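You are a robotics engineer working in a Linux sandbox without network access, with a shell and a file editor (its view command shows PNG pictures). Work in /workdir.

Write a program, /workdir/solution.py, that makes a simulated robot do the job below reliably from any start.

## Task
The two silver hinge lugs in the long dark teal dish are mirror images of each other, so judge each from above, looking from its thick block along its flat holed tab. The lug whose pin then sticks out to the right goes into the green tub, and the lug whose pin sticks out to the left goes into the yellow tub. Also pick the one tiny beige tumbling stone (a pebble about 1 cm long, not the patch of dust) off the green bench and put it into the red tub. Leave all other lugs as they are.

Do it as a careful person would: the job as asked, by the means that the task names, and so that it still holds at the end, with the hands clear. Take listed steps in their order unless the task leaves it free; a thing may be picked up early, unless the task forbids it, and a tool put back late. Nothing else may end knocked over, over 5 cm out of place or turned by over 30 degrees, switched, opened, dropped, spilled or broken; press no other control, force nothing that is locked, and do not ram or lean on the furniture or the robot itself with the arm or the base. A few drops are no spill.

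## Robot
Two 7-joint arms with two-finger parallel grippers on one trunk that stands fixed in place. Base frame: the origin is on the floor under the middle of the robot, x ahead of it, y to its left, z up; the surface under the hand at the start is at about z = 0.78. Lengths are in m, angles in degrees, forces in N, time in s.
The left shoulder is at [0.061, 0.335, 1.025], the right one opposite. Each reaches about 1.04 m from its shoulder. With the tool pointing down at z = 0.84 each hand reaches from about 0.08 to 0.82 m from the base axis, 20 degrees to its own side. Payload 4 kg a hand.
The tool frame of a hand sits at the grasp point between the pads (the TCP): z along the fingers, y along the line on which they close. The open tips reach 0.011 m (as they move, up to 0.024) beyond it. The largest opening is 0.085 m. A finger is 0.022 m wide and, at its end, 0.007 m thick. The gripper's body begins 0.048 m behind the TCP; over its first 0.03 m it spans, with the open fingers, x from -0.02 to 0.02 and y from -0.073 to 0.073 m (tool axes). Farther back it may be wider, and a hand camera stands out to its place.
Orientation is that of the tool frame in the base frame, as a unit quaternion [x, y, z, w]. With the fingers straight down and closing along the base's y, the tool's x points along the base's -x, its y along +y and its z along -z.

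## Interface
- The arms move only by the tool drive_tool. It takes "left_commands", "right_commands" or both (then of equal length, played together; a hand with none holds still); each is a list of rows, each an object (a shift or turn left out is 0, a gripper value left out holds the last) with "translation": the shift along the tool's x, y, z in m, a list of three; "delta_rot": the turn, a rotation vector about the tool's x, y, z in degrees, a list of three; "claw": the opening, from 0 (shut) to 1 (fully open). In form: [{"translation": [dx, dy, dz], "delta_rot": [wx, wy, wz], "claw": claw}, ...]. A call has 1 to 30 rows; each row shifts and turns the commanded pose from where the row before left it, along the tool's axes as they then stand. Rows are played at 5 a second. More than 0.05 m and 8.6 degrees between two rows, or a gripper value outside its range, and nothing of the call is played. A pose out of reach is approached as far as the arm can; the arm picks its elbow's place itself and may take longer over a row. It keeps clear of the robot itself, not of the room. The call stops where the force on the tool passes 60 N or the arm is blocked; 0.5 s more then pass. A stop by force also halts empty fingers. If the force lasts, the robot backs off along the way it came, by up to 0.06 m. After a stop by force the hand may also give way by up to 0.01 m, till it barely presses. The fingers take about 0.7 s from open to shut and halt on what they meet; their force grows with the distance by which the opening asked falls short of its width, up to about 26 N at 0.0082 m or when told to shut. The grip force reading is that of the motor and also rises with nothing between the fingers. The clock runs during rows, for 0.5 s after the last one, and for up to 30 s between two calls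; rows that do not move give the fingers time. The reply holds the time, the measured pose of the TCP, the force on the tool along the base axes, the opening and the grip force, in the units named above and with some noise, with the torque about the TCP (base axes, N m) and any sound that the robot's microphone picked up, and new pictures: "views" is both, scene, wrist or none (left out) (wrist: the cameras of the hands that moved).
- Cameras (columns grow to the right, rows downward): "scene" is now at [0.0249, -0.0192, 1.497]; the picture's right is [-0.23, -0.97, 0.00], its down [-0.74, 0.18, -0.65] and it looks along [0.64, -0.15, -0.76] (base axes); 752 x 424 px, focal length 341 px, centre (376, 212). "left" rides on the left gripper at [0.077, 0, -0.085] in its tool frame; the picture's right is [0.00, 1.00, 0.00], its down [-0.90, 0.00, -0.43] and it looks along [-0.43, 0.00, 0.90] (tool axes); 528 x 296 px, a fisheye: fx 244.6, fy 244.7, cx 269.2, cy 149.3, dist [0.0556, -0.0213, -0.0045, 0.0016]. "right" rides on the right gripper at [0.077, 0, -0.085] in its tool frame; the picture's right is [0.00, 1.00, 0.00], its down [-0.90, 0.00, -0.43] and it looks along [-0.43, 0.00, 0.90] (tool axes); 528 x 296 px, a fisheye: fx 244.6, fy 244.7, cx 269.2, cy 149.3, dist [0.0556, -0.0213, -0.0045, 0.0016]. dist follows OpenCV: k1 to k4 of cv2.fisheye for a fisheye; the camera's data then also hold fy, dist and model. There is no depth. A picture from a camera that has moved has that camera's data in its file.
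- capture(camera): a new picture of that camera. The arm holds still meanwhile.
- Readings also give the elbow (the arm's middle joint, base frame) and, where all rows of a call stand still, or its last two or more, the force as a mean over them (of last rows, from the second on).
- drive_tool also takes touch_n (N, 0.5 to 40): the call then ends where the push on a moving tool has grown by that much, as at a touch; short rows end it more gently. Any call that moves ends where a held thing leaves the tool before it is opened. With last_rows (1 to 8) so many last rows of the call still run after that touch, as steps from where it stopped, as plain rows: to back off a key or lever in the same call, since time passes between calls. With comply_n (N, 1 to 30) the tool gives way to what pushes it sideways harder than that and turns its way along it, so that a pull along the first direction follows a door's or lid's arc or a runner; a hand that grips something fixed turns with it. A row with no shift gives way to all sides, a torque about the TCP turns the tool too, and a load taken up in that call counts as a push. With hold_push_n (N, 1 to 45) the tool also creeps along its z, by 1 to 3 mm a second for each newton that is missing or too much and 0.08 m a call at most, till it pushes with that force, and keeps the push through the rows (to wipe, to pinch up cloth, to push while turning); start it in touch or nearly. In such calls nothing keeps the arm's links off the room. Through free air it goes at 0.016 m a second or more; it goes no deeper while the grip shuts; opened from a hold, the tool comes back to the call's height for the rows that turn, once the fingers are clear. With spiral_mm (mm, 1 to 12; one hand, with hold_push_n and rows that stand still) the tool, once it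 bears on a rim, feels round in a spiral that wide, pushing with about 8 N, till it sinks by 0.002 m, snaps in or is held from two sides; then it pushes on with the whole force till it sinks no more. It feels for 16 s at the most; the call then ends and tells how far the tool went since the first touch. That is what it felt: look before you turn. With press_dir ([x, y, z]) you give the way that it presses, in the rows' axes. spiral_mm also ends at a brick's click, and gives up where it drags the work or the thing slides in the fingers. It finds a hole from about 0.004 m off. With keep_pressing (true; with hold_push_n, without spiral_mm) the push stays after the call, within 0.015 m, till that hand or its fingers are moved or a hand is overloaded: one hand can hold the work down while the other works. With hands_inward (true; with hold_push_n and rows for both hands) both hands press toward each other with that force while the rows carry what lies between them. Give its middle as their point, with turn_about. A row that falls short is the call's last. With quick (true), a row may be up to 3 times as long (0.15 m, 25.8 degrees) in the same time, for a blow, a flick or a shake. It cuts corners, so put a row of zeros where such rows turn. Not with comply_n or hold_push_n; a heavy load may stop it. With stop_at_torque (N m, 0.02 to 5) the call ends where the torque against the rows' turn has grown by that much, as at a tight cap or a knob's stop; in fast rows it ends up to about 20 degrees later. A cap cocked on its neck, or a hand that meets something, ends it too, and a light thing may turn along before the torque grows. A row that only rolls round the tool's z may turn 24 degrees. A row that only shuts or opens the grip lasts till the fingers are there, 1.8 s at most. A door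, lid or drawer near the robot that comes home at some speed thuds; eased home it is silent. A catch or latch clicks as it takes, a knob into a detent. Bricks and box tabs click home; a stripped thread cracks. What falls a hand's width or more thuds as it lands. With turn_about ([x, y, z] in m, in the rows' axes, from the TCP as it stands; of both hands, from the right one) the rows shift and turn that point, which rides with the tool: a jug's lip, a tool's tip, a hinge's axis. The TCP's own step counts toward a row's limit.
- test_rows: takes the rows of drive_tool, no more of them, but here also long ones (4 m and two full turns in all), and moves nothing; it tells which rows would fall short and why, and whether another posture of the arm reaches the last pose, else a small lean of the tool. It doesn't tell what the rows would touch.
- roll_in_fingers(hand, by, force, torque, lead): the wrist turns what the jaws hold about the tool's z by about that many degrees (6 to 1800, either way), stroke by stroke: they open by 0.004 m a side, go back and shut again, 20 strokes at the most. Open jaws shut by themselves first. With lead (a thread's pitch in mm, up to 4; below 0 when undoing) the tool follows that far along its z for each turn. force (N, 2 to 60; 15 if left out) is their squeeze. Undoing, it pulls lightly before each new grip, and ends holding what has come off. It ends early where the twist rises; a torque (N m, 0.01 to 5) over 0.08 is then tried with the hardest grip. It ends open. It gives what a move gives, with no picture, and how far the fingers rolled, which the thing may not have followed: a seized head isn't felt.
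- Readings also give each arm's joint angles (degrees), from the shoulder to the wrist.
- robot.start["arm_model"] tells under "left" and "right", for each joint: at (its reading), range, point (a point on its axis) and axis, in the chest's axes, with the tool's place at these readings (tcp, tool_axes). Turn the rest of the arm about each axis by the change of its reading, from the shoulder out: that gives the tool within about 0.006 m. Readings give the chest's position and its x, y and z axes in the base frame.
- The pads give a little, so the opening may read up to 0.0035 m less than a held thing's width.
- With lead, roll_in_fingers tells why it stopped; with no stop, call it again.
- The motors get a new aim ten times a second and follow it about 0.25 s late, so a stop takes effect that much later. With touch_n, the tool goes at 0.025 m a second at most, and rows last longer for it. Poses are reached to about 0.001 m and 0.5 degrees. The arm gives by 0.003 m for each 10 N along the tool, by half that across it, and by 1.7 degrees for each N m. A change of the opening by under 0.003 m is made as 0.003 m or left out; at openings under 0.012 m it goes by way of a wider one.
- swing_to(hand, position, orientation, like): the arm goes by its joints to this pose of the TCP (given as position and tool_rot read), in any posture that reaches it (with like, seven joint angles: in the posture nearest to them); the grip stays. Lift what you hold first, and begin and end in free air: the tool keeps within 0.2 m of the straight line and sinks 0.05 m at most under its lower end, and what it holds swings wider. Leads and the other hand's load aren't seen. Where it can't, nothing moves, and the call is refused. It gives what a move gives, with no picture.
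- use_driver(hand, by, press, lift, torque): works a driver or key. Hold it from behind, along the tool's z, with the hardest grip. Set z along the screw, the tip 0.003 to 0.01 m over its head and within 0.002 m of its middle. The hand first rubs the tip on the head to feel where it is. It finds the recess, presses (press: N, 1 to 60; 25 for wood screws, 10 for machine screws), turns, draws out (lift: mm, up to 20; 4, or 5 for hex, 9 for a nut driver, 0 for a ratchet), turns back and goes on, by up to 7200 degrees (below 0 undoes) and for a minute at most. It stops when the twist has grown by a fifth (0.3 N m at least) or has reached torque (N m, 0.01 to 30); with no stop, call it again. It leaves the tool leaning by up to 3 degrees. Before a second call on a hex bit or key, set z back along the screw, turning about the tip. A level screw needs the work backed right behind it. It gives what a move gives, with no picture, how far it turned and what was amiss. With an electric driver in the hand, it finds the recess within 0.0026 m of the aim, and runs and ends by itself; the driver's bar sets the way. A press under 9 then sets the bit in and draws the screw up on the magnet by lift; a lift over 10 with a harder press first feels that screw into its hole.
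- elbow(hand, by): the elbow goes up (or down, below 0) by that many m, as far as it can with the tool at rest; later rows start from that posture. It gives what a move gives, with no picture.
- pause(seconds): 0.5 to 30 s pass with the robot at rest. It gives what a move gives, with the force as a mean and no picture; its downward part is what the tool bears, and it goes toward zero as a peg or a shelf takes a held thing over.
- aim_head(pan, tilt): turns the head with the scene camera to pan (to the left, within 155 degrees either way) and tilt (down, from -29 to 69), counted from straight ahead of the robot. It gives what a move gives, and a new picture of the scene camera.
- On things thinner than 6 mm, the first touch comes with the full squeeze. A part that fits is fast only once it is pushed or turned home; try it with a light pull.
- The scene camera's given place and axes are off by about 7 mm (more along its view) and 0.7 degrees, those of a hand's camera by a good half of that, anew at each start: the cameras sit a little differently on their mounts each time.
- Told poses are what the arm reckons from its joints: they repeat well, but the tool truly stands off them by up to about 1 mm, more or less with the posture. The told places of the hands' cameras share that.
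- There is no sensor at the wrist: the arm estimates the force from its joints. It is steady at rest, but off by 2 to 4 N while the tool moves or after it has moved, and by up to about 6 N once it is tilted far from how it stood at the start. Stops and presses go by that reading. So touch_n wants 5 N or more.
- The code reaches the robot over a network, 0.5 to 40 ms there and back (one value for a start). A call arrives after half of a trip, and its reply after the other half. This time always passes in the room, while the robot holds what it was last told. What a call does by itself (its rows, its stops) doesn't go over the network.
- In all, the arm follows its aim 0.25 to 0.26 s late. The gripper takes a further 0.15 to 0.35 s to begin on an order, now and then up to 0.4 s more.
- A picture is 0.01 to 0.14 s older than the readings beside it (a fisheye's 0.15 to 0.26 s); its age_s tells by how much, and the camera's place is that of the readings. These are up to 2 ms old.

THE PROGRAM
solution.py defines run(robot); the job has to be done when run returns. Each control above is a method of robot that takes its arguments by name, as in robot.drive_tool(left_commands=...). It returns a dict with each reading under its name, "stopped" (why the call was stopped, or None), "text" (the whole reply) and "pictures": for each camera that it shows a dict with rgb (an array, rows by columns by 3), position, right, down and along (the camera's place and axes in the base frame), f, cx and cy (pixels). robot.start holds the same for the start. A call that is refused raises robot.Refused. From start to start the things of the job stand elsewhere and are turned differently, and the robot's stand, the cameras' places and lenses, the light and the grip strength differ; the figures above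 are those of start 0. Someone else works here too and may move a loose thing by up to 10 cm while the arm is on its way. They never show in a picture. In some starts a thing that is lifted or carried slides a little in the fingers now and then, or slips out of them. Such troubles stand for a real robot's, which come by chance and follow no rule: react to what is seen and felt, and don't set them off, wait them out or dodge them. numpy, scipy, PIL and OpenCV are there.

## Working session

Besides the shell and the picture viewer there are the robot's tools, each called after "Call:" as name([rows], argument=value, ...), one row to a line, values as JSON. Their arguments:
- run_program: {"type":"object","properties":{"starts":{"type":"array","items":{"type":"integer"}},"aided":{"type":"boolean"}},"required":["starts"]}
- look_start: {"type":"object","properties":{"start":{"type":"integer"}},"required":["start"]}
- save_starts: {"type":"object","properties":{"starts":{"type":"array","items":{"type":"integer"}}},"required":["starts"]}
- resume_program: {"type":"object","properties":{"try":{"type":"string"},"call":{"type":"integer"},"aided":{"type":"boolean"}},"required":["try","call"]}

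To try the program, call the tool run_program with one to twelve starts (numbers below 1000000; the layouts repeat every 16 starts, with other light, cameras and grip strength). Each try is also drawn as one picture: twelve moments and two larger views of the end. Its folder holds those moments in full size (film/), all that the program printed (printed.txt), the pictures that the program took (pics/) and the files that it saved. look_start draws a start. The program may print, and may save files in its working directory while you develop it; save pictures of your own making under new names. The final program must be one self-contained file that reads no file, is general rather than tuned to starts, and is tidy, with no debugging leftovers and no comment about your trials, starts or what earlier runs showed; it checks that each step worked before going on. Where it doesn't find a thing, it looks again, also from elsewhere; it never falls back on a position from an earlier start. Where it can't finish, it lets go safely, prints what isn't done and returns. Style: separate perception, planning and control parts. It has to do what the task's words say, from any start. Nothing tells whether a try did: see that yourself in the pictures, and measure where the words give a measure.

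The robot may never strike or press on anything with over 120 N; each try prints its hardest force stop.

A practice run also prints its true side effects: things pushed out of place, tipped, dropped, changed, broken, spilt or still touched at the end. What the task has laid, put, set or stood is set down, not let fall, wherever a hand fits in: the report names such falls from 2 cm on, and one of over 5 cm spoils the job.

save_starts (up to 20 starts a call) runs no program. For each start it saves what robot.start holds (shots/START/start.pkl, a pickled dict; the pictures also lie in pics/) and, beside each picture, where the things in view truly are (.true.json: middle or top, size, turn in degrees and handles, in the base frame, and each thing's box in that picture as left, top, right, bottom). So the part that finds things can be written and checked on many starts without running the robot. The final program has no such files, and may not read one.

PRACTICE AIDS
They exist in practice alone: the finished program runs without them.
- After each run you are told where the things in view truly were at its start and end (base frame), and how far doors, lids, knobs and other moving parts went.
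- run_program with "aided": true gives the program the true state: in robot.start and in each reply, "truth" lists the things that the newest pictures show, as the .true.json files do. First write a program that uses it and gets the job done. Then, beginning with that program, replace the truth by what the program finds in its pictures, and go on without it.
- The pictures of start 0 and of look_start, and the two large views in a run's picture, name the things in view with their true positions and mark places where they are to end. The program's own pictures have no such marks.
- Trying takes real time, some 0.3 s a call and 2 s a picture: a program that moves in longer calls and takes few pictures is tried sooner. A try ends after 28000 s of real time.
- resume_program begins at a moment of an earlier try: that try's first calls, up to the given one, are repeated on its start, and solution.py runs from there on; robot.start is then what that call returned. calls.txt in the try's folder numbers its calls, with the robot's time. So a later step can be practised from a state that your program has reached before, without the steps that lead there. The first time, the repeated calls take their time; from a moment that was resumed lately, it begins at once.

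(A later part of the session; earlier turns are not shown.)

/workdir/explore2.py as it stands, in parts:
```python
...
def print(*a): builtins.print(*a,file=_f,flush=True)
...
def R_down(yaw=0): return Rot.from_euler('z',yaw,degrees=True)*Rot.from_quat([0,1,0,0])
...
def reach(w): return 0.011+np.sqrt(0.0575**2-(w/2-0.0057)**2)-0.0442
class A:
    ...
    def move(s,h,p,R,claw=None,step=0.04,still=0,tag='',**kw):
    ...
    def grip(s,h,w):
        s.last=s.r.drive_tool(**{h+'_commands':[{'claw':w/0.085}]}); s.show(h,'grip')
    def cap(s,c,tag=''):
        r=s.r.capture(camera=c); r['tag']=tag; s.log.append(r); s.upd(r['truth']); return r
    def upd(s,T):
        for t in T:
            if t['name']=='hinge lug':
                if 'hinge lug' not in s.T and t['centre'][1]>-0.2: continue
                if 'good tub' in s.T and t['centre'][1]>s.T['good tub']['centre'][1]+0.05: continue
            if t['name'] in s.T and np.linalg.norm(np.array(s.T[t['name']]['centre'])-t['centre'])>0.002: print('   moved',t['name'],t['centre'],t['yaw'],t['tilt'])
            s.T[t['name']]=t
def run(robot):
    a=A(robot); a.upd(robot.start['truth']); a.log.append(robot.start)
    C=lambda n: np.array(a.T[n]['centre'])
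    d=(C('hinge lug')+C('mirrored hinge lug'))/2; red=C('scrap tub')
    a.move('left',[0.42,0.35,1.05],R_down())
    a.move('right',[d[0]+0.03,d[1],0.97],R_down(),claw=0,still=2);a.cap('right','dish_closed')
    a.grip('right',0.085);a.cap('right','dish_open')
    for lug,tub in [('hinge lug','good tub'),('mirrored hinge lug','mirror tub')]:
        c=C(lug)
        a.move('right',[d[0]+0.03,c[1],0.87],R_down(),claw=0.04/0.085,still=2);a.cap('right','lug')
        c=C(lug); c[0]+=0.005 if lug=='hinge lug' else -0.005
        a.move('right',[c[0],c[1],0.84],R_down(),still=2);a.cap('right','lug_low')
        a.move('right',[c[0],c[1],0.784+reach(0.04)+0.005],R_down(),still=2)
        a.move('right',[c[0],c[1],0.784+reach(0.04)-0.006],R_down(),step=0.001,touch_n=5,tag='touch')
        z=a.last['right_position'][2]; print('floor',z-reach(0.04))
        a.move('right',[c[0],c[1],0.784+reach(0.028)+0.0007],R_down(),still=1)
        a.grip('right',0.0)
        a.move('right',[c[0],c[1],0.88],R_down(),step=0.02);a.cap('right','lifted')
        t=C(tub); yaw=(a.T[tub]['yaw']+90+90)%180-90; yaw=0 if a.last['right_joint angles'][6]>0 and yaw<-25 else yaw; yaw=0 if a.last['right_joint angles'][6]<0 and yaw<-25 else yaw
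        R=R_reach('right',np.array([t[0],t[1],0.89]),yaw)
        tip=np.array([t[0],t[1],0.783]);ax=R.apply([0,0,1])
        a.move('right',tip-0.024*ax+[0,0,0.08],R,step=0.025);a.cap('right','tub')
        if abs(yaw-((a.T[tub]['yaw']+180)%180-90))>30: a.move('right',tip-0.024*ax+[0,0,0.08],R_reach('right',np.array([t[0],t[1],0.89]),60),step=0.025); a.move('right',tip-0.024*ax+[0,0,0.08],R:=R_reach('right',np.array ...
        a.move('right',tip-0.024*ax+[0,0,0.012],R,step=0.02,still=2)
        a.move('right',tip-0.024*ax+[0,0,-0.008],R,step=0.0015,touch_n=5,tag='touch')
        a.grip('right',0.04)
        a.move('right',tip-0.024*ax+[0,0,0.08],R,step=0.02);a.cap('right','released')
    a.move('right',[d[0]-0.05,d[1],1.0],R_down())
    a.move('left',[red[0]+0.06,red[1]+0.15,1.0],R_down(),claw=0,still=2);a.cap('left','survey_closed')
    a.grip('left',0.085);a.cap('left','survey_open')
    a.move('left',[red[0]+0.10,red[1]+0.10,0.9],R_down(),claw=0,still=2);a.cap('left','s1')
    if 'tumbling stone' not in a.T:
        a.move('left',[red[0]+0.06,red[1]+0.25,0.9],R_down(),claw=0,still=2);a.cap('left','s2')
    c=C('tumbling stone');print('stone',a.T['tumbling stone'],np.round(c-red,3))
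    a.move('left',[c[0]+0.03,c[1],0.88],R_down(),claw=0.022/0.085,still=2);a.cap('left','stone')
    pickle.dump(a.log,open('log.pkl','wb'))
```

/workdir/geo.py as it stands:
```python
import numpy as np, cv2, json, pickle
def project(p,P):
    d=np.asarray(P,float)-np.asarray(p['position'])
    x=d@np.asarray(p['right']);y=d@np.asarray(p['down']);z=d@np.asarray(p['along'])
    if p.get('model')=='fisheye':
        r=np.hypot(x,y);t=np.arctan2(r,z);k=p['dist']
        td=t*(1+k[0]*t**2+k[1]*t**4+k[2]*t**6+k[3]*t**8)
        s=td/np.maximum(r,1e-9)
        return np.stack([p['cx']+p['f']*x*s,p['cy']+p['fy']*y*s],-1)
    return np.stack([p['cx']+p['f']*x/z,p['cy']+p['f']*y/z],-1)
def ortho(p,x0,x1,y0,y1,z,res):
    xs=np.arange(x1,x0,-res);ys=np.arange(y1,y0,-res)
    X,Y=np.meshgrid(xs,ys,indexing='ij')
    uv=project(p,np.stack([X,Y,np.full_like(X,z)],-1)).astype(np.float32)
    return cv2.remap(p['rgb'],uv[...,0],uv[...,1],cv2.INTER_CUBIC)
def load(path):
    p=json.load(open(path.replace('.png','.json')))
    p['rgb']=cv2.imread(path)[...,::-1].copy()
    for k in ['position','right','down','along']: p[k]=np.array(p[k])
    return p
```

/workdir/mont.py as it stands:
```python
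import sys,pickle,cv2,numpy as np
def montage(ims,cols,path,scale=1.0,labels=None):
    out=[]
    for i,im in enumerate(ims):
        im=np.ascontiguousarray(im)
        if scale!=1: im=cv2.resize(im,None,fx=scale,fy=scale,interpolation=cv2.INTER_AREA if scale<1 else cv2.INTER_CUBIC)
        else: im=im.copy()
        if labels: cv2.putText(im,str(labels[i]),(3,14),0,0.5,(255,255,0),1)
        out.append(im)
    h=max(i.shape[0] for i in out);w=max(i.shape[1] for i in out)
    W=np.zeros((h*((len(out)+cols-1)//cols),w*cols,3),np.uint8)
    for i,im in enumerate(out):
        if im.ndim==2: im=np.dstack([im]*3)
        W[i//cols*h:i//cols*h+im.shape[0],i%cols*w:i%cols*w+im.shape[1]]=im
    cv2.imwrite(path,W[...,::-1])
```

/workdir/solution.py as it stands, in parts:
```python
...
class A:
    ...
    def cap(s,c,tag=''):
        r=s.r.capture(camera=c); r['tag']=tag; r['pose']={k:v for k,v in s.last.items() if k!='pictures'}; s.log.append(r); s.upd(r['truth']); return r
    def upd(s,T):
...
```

View /tmp/s.png

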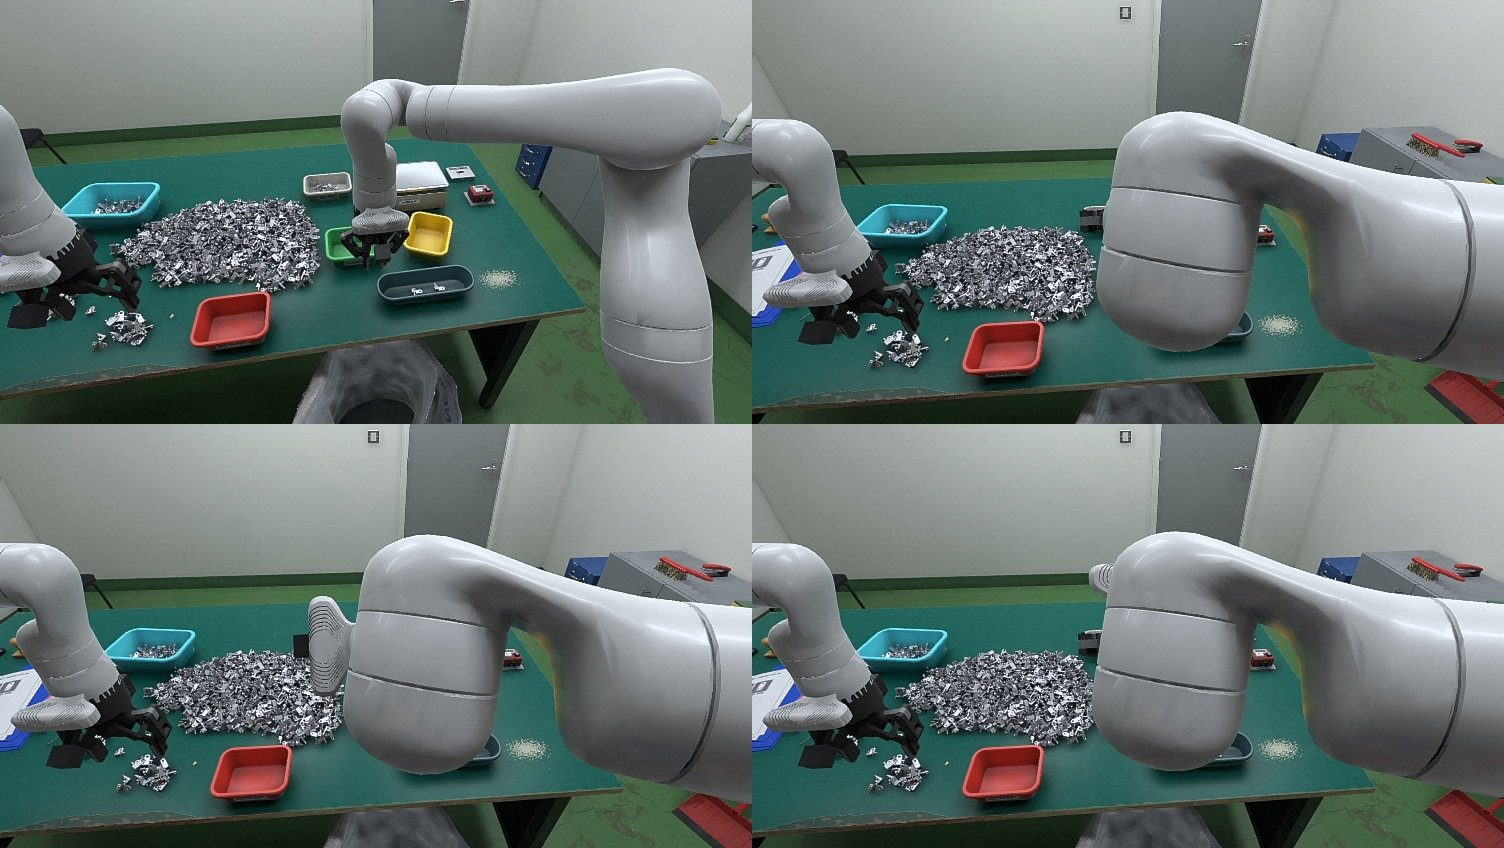

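```bash
cd /workdir; python3 - <<'E'
s=open('explore2.py').read()
s=s[:s.index('def run(')]+'''
def run(robot):
    a=A(robot); a.upd(robot.start['truth']); a.log.append(robot.start)
    C=lambda n: np.array(a.T[n]['centre'])
    a.move('left',[0.42,0.42,1.05],R_down())
    # block grip
    c=C('hinge lug')+[0.005,0.0087,0]
    a.move('right',[c[0],c[1],0.86],R_down(),claw=0.022/0.085,still=2);a.cap('right','a')
    a.move('right',[c[0],c[1],0.784+reach(0.022)+0.008],R_down(),still=2)
    a.move('right',[c[0],c[1],0.784+reach(0.022)-0.003],R_down(),step=0.001,touch_n=5,tag='touch')
    z=a.last['right_position'][2]; print('tab top',z-reach(0.022))
    a.move('right',[c[0],c[1],z+0.0012],R_down(),still=1)
    a.grip('right',0.0);a.cap('right','gripped')
    a.move('right',[c[0],c[1],0.88],R_down(),step=0.02);a.cap('right','lifted')
    a.move('right',[0.45,-0.1,1.15],R_down(),step=0.03)
    B=Rot.from_euler('x',85,degrees=True)
    a.move('right',[0.30,0.03,1.33],B*R_down(-30),step=0.03)
    r=robot.aim_head(pan=0,tilt=35);a.cap('scene','g1')
    a.move('right',[0.30,0.03,1.33],B*R_down(-120),step=0.03);a.cap('scene','g2')
    a.move('right',[0.30,0.03,1.33],B*R_down(-140),step=0.03);a.cap('scene','g2')
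    a.move('right',[0.30,0.03,1.33],B*R_down(-50),step=0.03);a.cap('scene','g2')
    a.move('right',[0.45,-0.25,1.15],R_down(),step=0.03)
    red=C('scrap tub')
    a.move('left',[red[0]+0.05,red[1]+0.15,0.9],R_down(),claw=0.02/0.085,still=2);a.cap('left','s1')
    c=C('tumbling stone');yaw=(a.T['tumbling stone']['yaw']+180-20)%180-160;print(a.T['tumbling stone'],yaw, a.last['text'])
    yaw=0
    a.move('left',[c[0],c[1],0.78+reach(0.02)+0.008],R_down(yaw),still=2);a.cap('left','s1')
    a.move('left',[c[0],c[1],0.78+reach(0.02)-0.004],R_down(yaw),step=0.001,touch_n=5,tag='touch')
    z=a.last['left_position'][2]; print('bench',z-reach(0.02))
    a.move('left',[c[0],c[1],z+0.0008],R_down(yaw),still=1)
    a.grip('left',0.0);a.cap('left','gripped')
    a.move('left',[c[0],c[1],0.88],R_down(yaw),step=0.02);a.cap('left','lifted')
    a.move('left',[red[0],red[1],0.88],R_down(yaw),step=0.02);a.cap('left','tub')
    a.move('left',[red[0],red[1],0.82],R_down(yaw),step=0.02)
    a.move('left',[red[0],red[1],0.80],R_down(yaw),step=0.001,touch_n=5)
    a.grip('left',0.02)
    a.move('left',[red[0],red[1],0.88],R_down(yaw),step=0.02);a.cap('left','tub')
    pickle.dump(a.log,open('log.pkl','wb'))
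'''
s=s.replace("r['tag']=tag;","r['tag']=tag; r['pose']={k:v for k,v in s.last.items() if k!='pictures'};")
open('solution.py','w').write(s)
E
```

```text
(no output)
```

Call:
run_program(starts=[5], aided=true)

```text
start 5: the program ran to its end; ended at 50 s after 38 calls; force stops 0; side effects: lug tip is still touched; picture: runs/007_start5/film.png
truly, at the start (base frame, m): hinge lug middle [0.555, -0.22, 0.792], turned -90.0 degrees; good tub middle [0.72, -0.08, 0.807], turned -90.0 degrees; mirrored hinge lug middle [0.565, -0.28, 0.792], turned -90.0 degrees; mirror tub middle [0.724, -0.293, 0.807], turned 155.0 degrees; scrap tub middle [0.525, 0.22, 0.807], turned -90.0 degrees; dark teal weighing dish middle [0.56, -0.24, 0.802], turned -90.0 degrees; hinge lug middle [0.625, 0.148, 0.798], turned -35.0 degrees; hinge lug middle [0.629, 0.13, 0.793], turned -19.0 degrees; hinge lug middle [0.626, 0.16, 0.788], turned -56.0 degrees; hinge lug middle [0.64, 0.087, 0.808], turned 80.0 degrees; hinge lug middle [0.639, 0.118, 0.8], turned 131.0 degrees; hinge lug middle [0.639, 0.183, 0.794], turned -132.0 degrees; hinge lug middle [0.651, 0.16, 0.796], turned 23.0 degrees; hinge lug middle [0.657, 0.132, 0.808], turned 140.0 degrees; hinge lug middle [0.636, 0.118, 0.79], turned -140.0 degrees; hinge lug middle [0.663, 0.159, 0.793], turned 137.0 degrees
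truly, at the end (base frame, m): hinge lug middle [0.445, -0.259, 1.131], turned -90.0 degrees; good tub middle [0.72, -0.08, 0.807], turned -90.0 degrees; mirrored hinge lug middle [0.565, -0.28, 0.792], turned -90.0 degrees; mirror tub middle [0.724, -0.293, 0.807], turned 155.0 degrees; tumbling stone middle [0.525, 0.219, 0.787], turned 159.0 degrees; scrap tub middle [0.525, 0.22, 0.807], turned -90.0 degrees; hinge lug middle [0.626, 0.16, 0.788], turned -56.0 degrees; hinge lug middle [0.625, 0.148, 0.798], turned -35.0 degrees; hinge lug middle [0.639, 0.183, 0.794], turned -132.0 degrees; hinge lug middle [0.629, 0.13, 0.793], turned -19.0 degrees; hinge lug middle [0.651, 0.16, 0.796], turned 23.0 degrees; hinge lug middle [0.66, 0.184, 0.791], turned -127.0 degrees; hinge lug middle [0.663, 0.159, 0.793], turned 137.0 degrees; hinge lug middle [0.665, 0.219, 0.786], turned 149.0 degrees; hinge lug middle [0.676, 0.202, 0.79], turned -18.0 degrees; hinge lug middle [0.636, 0.118, 0.79], turned -140.0 degrees
```

```bash
cd /workdir; grep -v -e "^left_" -e "^right_" -e chest -e torque runs/007*/out.txt | cut -c1-160; python3 -c "
from mont import *
import glob
L=pickle.load(open(glob.glob('runs/007*/log.pkl')[0],'rb'))[1:]
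montage([r['pictures']['scene']['rgb'] for r in L if 'scene' in r['pictures']],2,'/tmp/s.png')
montage([list(r['pictures'].values())[0]['rgb'] for r in L if 'scene' not in r['pictures']],3,'/tmp/o.png')
"
```

```text
 l [0.42 0.42 1.05] [0.4198, 0.4198, 1.0501] None 2.1 [0.4, -1.3, -0.2] 0.0852 0.1 None
 r [ 0.56   -0.2113  0.86  ] [0.56, -0.2105, 0.8601] None 4.7 [0.4, 0.1, -2.0] 0.022 0.1 None
 r [ 0.56   -0.2113  0.8161] [0.5597, -0.2115, 0.8161] None 6.0 [0.1, 0.0, -1.1] 0.022 0.1 None
touch r [ 0.56   -0.2113  0.8051] [0.5601, -0.2117, 0.8109] stopped in row 10 (right hand): the force on the tool changed by as much as was asked; the commanded
tab top 0.786844781897193
 r [ 0.56   -0.2113  0.8121] [0.56, -0.2116, 0.8119] None 9.4 [0.3, 0.6, -0.3] 0.022 0.0 None
grip r  [0.56, -0.2114, 0.812] None 10.7 [-0.2, -0.1, -0.8] 0.01 35.0 None
 r [ 0.56   -0.2113  0.88  ] [0.56, -0.2114, 0.8796] None 12.1 [0.1, 0.1, -2.1] 0.01 34.6 None
   moved hinge lug [0.555, -0.22, 0.86] -90.0 1
 r [ 0.45 -0.1   1.15] [0.4487, -0.0993, 1.1503] None 15.0 [0.1, -0.5, -1.6] 0.01 34.6 None
 r [0.3  0.03 1.33] [0.3012, 0.03, 1.3289] None 17.9 [1.7, 0.8, -4.0] 0.01 34.7 None
 r [0.3  0.03 1.33] [0.2994, 0.031, 1.3295] None 22.2 [0.8, 2.5, -1.9] 0.01 35.1 None
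 r [0.3  0.03 1.33] [0.2997, 0.0294, 1.3304] None 23.4 [0.6, 2.2, -3.6] 0.01 34.4 None
 r [0.3  0.03 1.33] [0.3005, 0.0302, 1.3305] None 26.4 [0.7, 1.3, -2.6] 0.01 34.4 None
 r [ 0.45 -0.25  1.15] [0.4499, -0.2502, 1.1516] None 29.6 [0.8, 0.9, -1.2] 0.01 34.7 None
 l [0.575 0.37  0.9  ] [0.5753, 0.3704, 0.8998] None 31.7 [0.3, 0.0, 1.5] 0.0204 0.1 None
   moved hinge lug [0.445, -0.259, 1.131] -90.0 0
{'name': 'tumbling stone', 'centre': [0.586, 0.382, 0.783], 'size': [0.01, 0.007, 0.006], 'yaw': 158.0, 'tilt': 0, 'foot_top_z': [0.78, 0.786]} -22.0 time_s: 31
left joints allow a turn about the tool's z of: [30.0, -360.0]
head pan, tilt: [0.0, 35.0]
 l [0.586  0.382  0.8121] [0.5858, 0.3813, 0.8123] None 33.2 [-0.3, 0.4, 1.4] 0.0204 0.1 None
touch l [0.586  0.382  0.8001] [0.5852, 0.3824, 0.8042] stopped in row 13 (left hand): the force on the tool changed by as much as was asked; the commanded pose
bench 0.7800610080311836
 l [0.586 0.382 0.805] [0.5864, 0.3823, 0.8054] None 37.5 [-0.8, -1.1, 0.2] 0.0204 0.1 None
grip l  [0.5864, 0.3823, 0.8055] None 38.6 [-0.8, 0.0, 0.1] 0.0085 34.6 None
 l [0.586 0.382 0.88 ] [0.5866, 0.3821, 0.8803] None 40.0 [0.8, -1.0, -1.7] 0.0085 34.4 None
   moved tumbling stone [0.586, 0.382, 0.859] 159.0 1
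 l [0.525 0.22  0.88 ] [0.5246, 0.2202, 0.88] None 42.3 [0.1, -0.4, 0.9] 0.0085 34.2 None
   moved tumbling stone [0.524, 0.22, 0.858] 159.0 0
 l [0.525 0.22  0.82 ] [0.5249, 0.2198, 0.8196] None 43.7 [-0.1, -1.4, 1.9] 0.0085 34.8 None
 l [0.525 0.22  0.8  ] [0.5245, 0.2199, 0.8087] stopped in row 14 (left hand): the force on the tool changed by as much as was asked; the commanded pose now lie
grip l  [0.5244, 0.2199, 0.8088] None 48.2 [-0.2, -0.2, 2.3] 0.0196 0.1 None
 l [0.525 0.22  0.88 ] [0.5253, 0.2211, 0.8803] None 49.5 [0.1, -0.9, -0.3] 0.0196 0.1 None
   moved tumbling stone [0.525, 0.219, 0.787] 159.0 0
```

View /tmp/s.png

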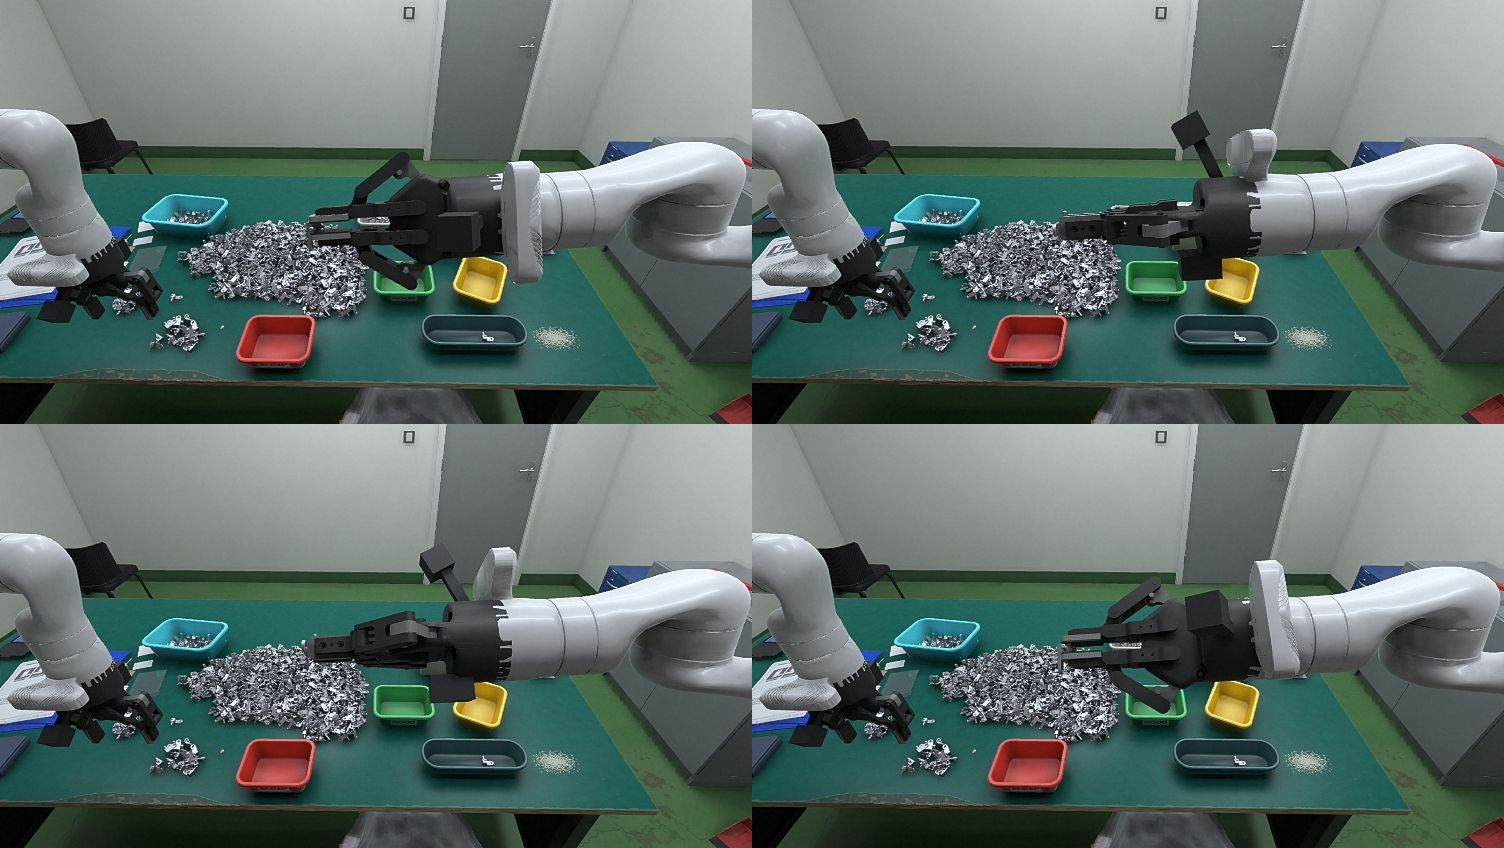

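View /tmp/o.png

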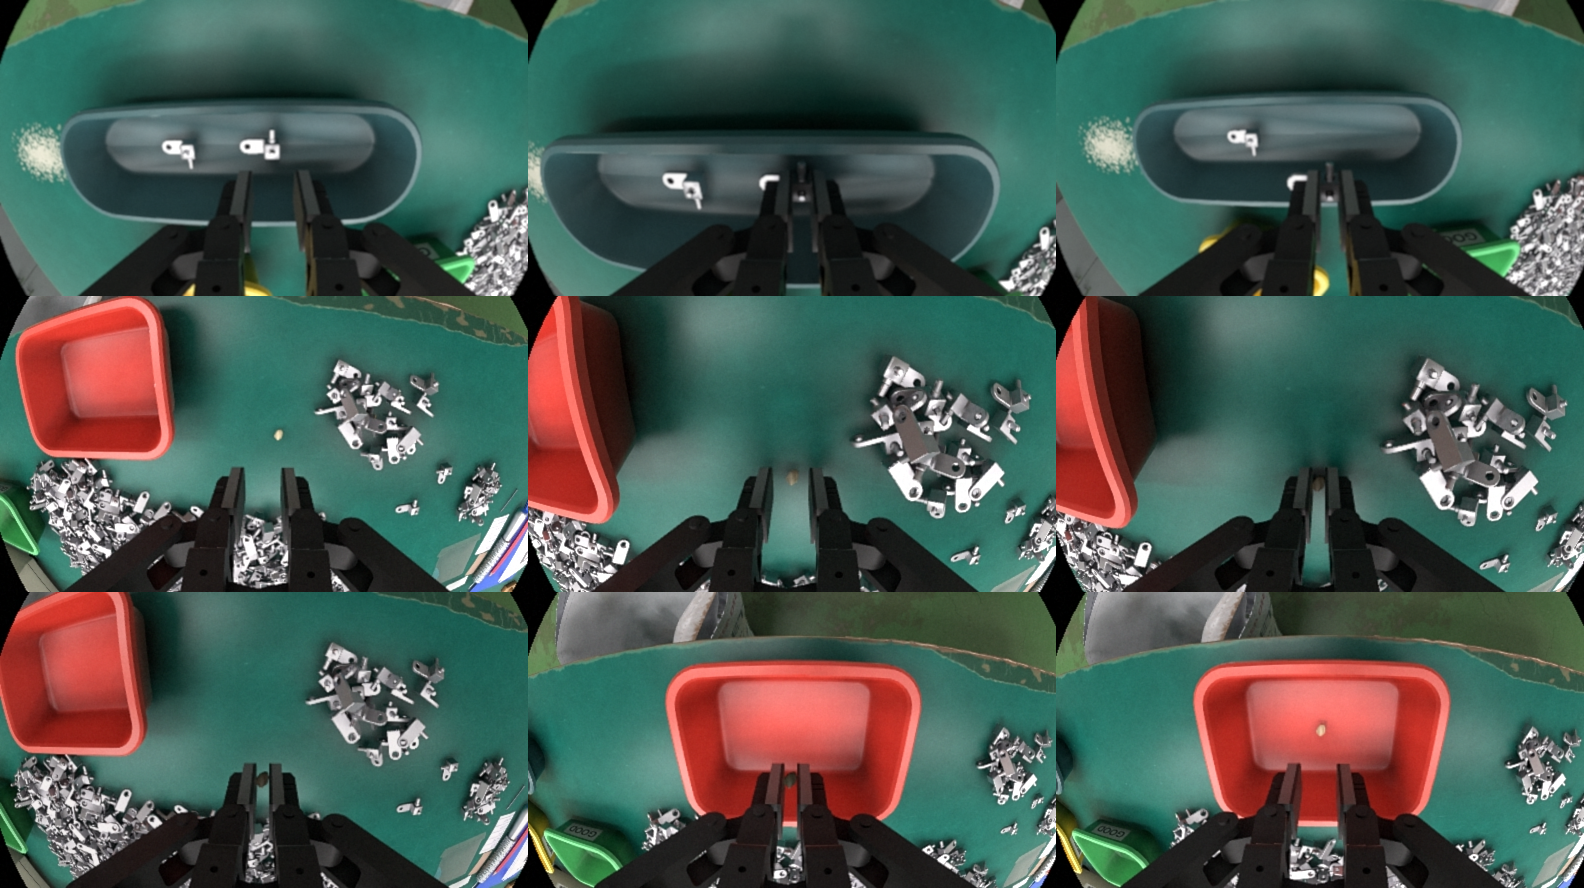

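```bash
cd /workdir; python3 -c "
from mont import *
from geo import *
import glob
from scipy.spatial.transform import Rotation as Rot
L=[r for r in pickle.load(open(glob.glob('runs/007*/log.pkl')[0],'rb'))[1:] if 'scene' in r['pictures']]
ims=[]
for r,ax in [(L[0],1),(L[1],0)]:
    p=r['pictures']['scene'];P=np.array(r['pose']['right_position']);R=Rot.from_quat(r['pose']['right_tool_rot'])
    a,b=np.meshgrid(np.arange(-0.12,0.12,0.0004),np.arange(-0.18,0.04,0.0004))
    T=np.zeros(a.shape+(3,));T[...,ax]=a;T[...,2]=b
    uv=project(p,R.apply(T.reshape(-1,3)).reshape(T.shape)+P).astype(np.float32)
    im=cv2.remap(p['rgb'],uv[...,0],uv[...,1],cv2.INTER_CUBIC)
    im=(255*(im/255.)**0.6).astype(np.uint8)
    for k in range(0,600,50): im[:,k]=(255,255,0) if k!=300 else (255,0,0)
    for k in range(0,550,50): im[k,:]=(255,255,0) if k!=450 else (255,0,0)
    ims.append(im)
montage(ims,2,'/tmp/s.png')
L=pickle.load(open('runs/004_start0/log.pkl','rb'))
ims=[]
def grid(im,res):
    im=im.copy();n=int(round(0.01/res));im[::n,::3]=255;im[::3,::n]=255;return im
p=[r for r in L[1:] if r['tag']=='dish_closed'][0]['pictures']['right']
for z in [0.825,0.784]: ims.append(grid(ortho(p,0.55,0.67,-0.48,-0.20,z,0.0004),0.0004))
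p=[r for r in L[1:] if r['tag']=='released'][0]['pictures']['right']
for z in [0.835,0.784]: ims.append(grid(ortho(p,0.69,0.85,-0.28,-0.08,z,0.0004),0.0004))
montage(ims,2,'/tmp/o.png')
"
```

```text
(no output)
```

View /tmp/s.png

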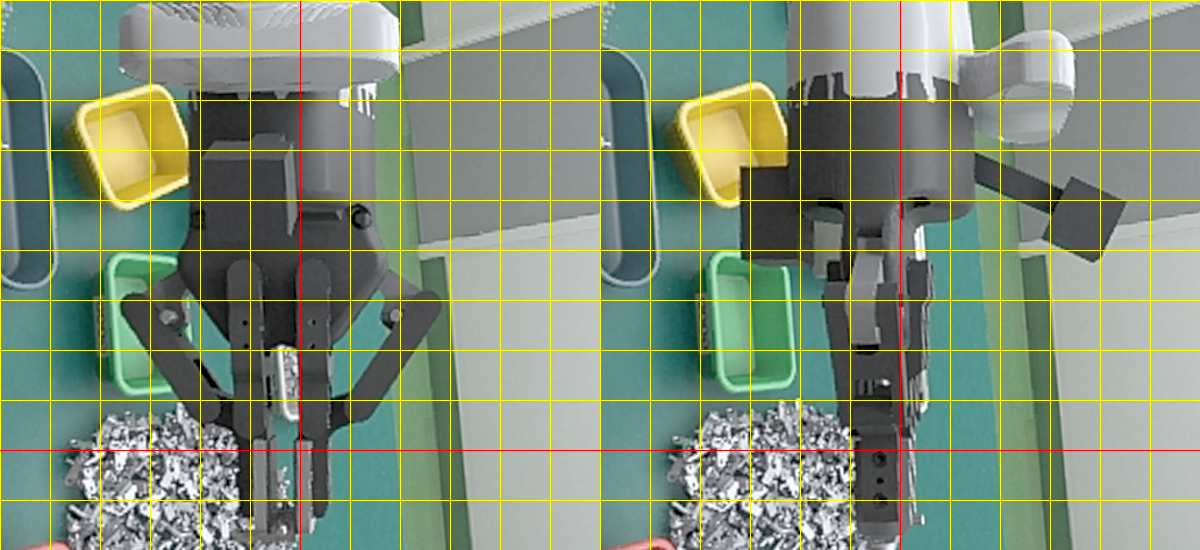

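View /tmp/o.png

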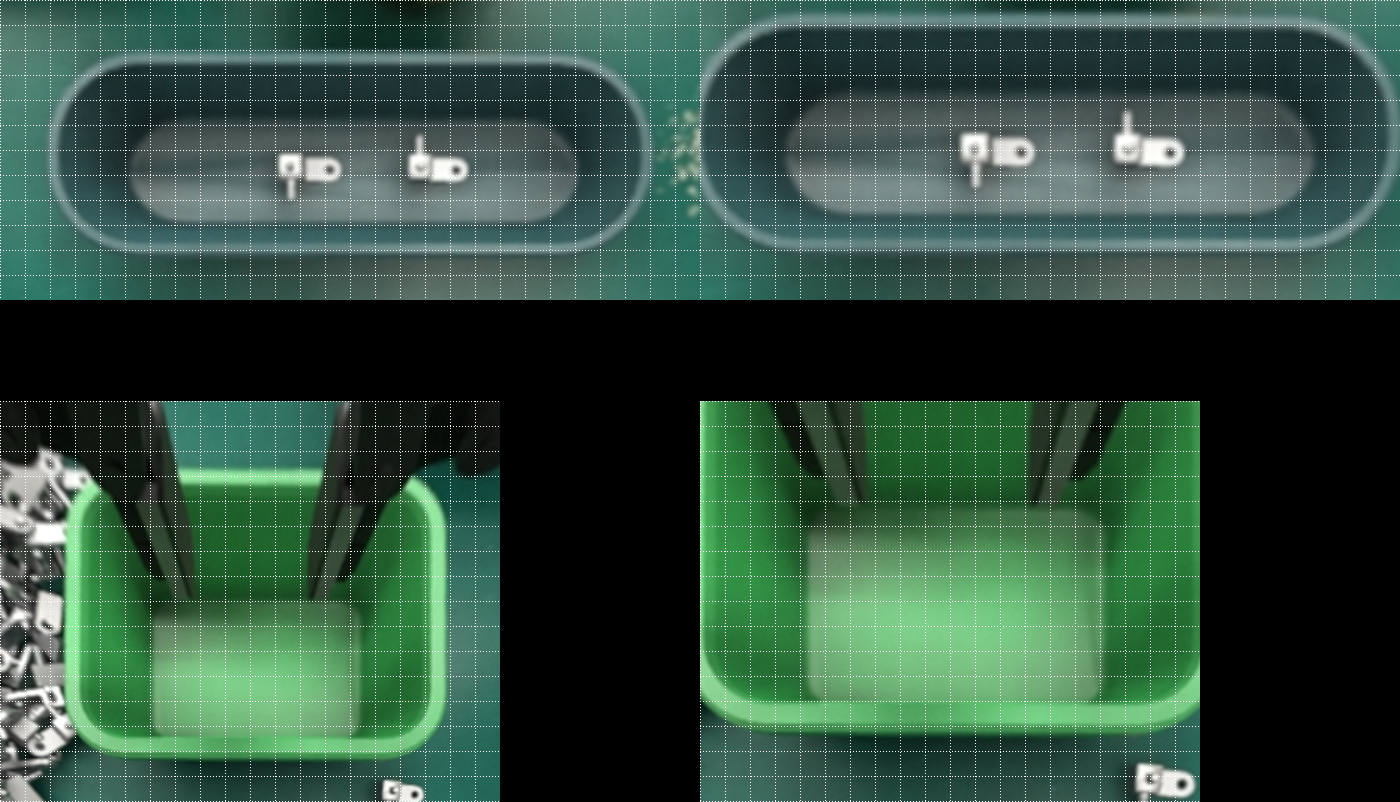

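```bash
cd /workdir; cat > /tmp/col.py <<'E'
import sys; sys.path.insert(0,'/workdir')
from mont import *
from geo import *
ims=[]
for s in range(16):
    d=pickle.load(open(f'shots/{s}/start.pkl','rb'))
    T={t['name']:t for c in ['left','scene','right'] for t in json.load(open(f'shots/{s}/pics/000_{c}.true.json'))['things']}
    red=np.array(T['scrap tub']['centre']); dish=red+[0.035,-0.46,0]
    for c in ['right','scene']:
        p=d['pictures'][c]; hsv=cv2.cvtColor(cv2.GaussianBlur(p['rgb'].astype(np.float32)/255,(0,0),1),cv2.COLOR_RGB2HSV)
        def at(P):
            u,v=project(p,np.array(P)).round().astype(int)
            if not(0<=u<hsv.shape[1] and 0<=v<hsv.shape[0]): return '      -      '
            h=hsv[v,u];return '%3d %.2f %.2f'%tuple(h)
        print(s,c[0],'bench',at([red[0]-0.02,red[1]-0.22,0.78]),'dishwall',at([dish[0]+0.033,dish[1]+0.05,0.805]),'dfloor',at([dish[0]+0.01,dish[1]+0.07,0.784]),'green',at(np.array(T['good tub']['centre'])+[0.045,0,0.005]),'yel',at(np.array(T['mirror tub']['centre'])+[0.03,0,0]),'red',at(red+[0.045,0,0]),'heap',at(red+[0.2,0,0]))
    if s in (0,6,8,14,15,11):
      for c in ['right','scene']:
        p=d['pictures'][c]
        o=ortho(p,0.4,0.95,-0.6,0.4,0.81,0.0025)
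        hsv=cv2.cvtColor(cv2.GaussianBlur(o.astype(np.float32)/255,(0,0),1),cv2.COLOR_RGB2HSV)
        ims+= [o,cv2.applyColorMap(np.clip((hsv[...,0]-90)*2,0,255).astype(np.uint8),cv2.COLORMAP_JET)]
montage(ims,4,'/tmp/o.png')
E
python3 /tmp/col.py
```

```text
0 r bench 162 0.40 0.54 dishwall 180 0.42 0.24 dfloor 169 0.11 0.45 green 131 0.66 0.50 yel  41 0.68 0.79 red   4 0.84 0.67 heap  56 0.02 0.62
0 s bench 166 0.47 0.32 dishwall 184 0.44 0.14 dfloor 179 0.33 0.18 green 132 0.68 0.31 yel  42 0.76 0.66 red   3 0.87 0.39 heap 292 0.02 0.55
1 r bench 172 0.41 0.49 dishwall 189 0.46 0.25 dfloor 199 0.17 0.49 green 133 0.67 0.45 yel  42 0.90 0.80 red   3 0.84 0.57 heap 257 0.05 0.50
1 s bench 171 0.50 0.35 dishwall 188 0.48 0.17 dfloor 189 0.26 0.27 green 135 0.68 0.34 yel  42 0.87 0.54 red   3 0.85 0.43 heap 230 0.04 0.28
2 r bench 166 0.45 0.54 dishwall 185 0.38 0.27 dfloor 180 0.07 0.48 green 129 0.63 0.53 yel  38 0.78 0.76 red   3 0.84 0.71 heap 353 0.05 0.51
2 s bench 169 0.46 0.46 dishwall 187 0.44 0.22 dfloor 190 0.20 0.35 green 132 0.65 0.43 yel  33 0.33 0.29 red   3 0.85 0.56 heap 334 0.03 0.18
3 r bench 166 0.51 0.51 dishwall 182 0.44 0.23 dfloor 182 0.22 0.39 green 132 0.67 0.46 yel  43 0.81 0.72 red   3 0.84 0.61 heap 198 0.03 0.60
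3 s bench 167 0.48 0.40 dishwall 182 0.43 0.20 dfloor 181 0.31 0.27 green 132 0.67 0.38 yel  32 0.18 0.06 red   3 0.84 0.47 heap 216 0.02 0.49
4 r bench 173 0.45 0.47 dishwall 191 0.47 0.25 dfloor 199 0.19 0.46 green 134 0.66 0.49 yel  40 0.64 0.86 red   2 0.83 0.60 heap 236 0.05 0.56
4 s bench 171 0.47 0.40 dishwall 189 0.43 0.22 dfloor 192 0.25 0.32 green 134 0.67 0.42 yel  39 0.61 0.41 red   4 0.84 0.53 heap 273 0.01 0.23
5 r bench 167 0.48 0.49 dishwall 185 0.44 0.26 dfloor 186 0.14 0.49 green 132 0.66 0.52 yel  41 0.67 0.88 red   3 0.83 0.65 heap 264 0.02 0.50
5 s bench 173 0.53 0.38 dishwall 190 0.51 0.21 dfloor 193 0.23 0.37 green 136 0.69 0.39 yel  40 0.67 0.15 red   3 0.83 0.48 heap 210 0.06 0.41
6 r bench 176 0.40 0.53 dishwall 190 0.47 0.27 dfloor 198 0.24 0.47 green 135 0.67 0.48 yel  43 0.86 0.71 red   2 0.82 0.62 heap 228 0.08 0.50
6 s bench 177 0.50 0.43 dishwall 193 0.52 0.23 dfloor 194 0.37 0.34 green 138 0.68 0.43 yel  42 0.34 0.17 red   2 0.80 0.52 heap 222 0.15 0.28
7 r bench 168 0.52 0.54 dishwall 185 0.39 0.34 dfloor 184 0.18 0.42 green 132 0.67 0.56 yel  43 0.90 0.89 red   3 0.83 0.67 heap 209 0.03 0.76
7 s bench 170 0.48 0.38 dishwall 190 0.23 0.26 dfloor 178 0.47 0.15 green 132 0.57 0.38 yel  41 0.57 0.88 red   1 0.66 0.53 heap 263 0.04 0.39
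8 r bench 173 0.52 0.43 dishwall 190 0.45 0.23 dfloor 198 0.22 0.38 green 134 0.67 0.44 yel  41 0.89 0.64 red   2 0.83 0.56 heap 248 0.05 0.48
8 s bench 175 0.51 0.38 dishwall 192 0.33 0.19 dfloor 198 0.28 0.34 green 137 0.69 0.37 yel  32 0.12 0.02 red   2 0.84 0.46 heap 228 0.12 0.33
9 r bench 168 0.47 0.42 dishwall 186 0.44 0.21 dfloor 187 0.18 0.36 green  44 0.21 0.17 yel  41 0.80 0.69 red   3 0.84 0.55 heap 294 0.02 0.40
9 s bench 167 0.46 0.42 dishwall 169 0.66 0.25 dfloor 187 0.42 0.20 green 150 0.47 0.54 yel  41 0.90 0.75 red   3 0.74 0.61 heap 295 0.01 0.54
10 r bench 169 0.53 0.45 dishwall 184 0.45 0.23 dfloor 186 0.20 0.37 green 132 0.67 0.44 yel  42 0.89 0.66 red   3 0.84 0.57 heap 264 0.02 0.41
10 s bench 168 0.48 0.41 dishwall 186 0.19 0.31 dfloor 176 0.49 0.15 green 131 0.57 0.42 yel  41 0.57 0.96 red   3 0.74 0.58 heap 327 0.04 0.43
11 r bench 169 0.48 0.50 dishwall 187 0.46 0.26 dfloor 189 0.16 0.48 green 132 0.66 0.51 yel  41 0.65 0.81 red   3 0.84 0.63 heap 235 0.03 0.41
11 s bench 171 0.50 0.45 dishwall 188 0.47 0.23 dfloor 189 0.33 0.33 green 135 0.68 0.45 yel  43 0.56 0.60 red   3 0.83 0.53 heap 208 0.06 0.23
12 r bench 170 0.53 0.56 dishwall 187 0.45 0.28 dfloor 188 0.31 0.43 green 135 0.68 0.51 yel  46 0.58 0.96 red   3 0.82 0.60 heap 224 0.06 0.42
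12 s bench 169 0.48 0.46 dishwall 166 0.10 0.14 dfloor 188 0.28 0.34 green 134 0.66 0.43 yel  72 0.02 0.13 red   3 0.83 0.55 heap 209 0.08 0.35
13 r bench 171 0.53 0.49 dishwall 188 0.48 0.25 dfloor 191 0.24 0.43 green 134 0.68 0.47 yel  44 0.85 0.67 red   3 0.82 0.59 heap 224 0.05 0.56
13 s bench 169 0.49 0.48 dishwall 186 0.45 0.24 dfloor 189 0.26 0.37 green 134 0.67 0.48 yel  41 0.53 0.27 red   3 0.82 0.60 heap 216 0.04 0.63
14 r bench 158 0.36 0.48 dishwall 179 0.40 0.22 dfloor 161 0.10 0.41 green 128 0.64 0.45 yel  41 0.93 0.77 red   4 0.85 0.59 heap  19 0.09 0.42
14 s bench 160 0.47 0.37 dishwall 178 0.40 0.17 dfloor 168 0.25 0.25 green 128 0.65 0.37 yel  41 0.91 0.62 red   4 0.86 0.47 heap  31 0.35 0.03
15 r bench 166 0.50 0.53 dishwall 183 0.42 0.26 dfloor 183 0.21 0.43 green 132 0.66 0.50 yel  42 0.60 0.90 red   3 0.83 0.65 heap 228 0.03 0.45
15 s bench 170 0.49 0.48 dishwall 187 0.46 0.25 dfloor 188 0.29 0.36 green 134 0.66 0.47 yel  39 0.37 0.39 red   3 0.81 0.57 heap 216 0.05 0.53
```

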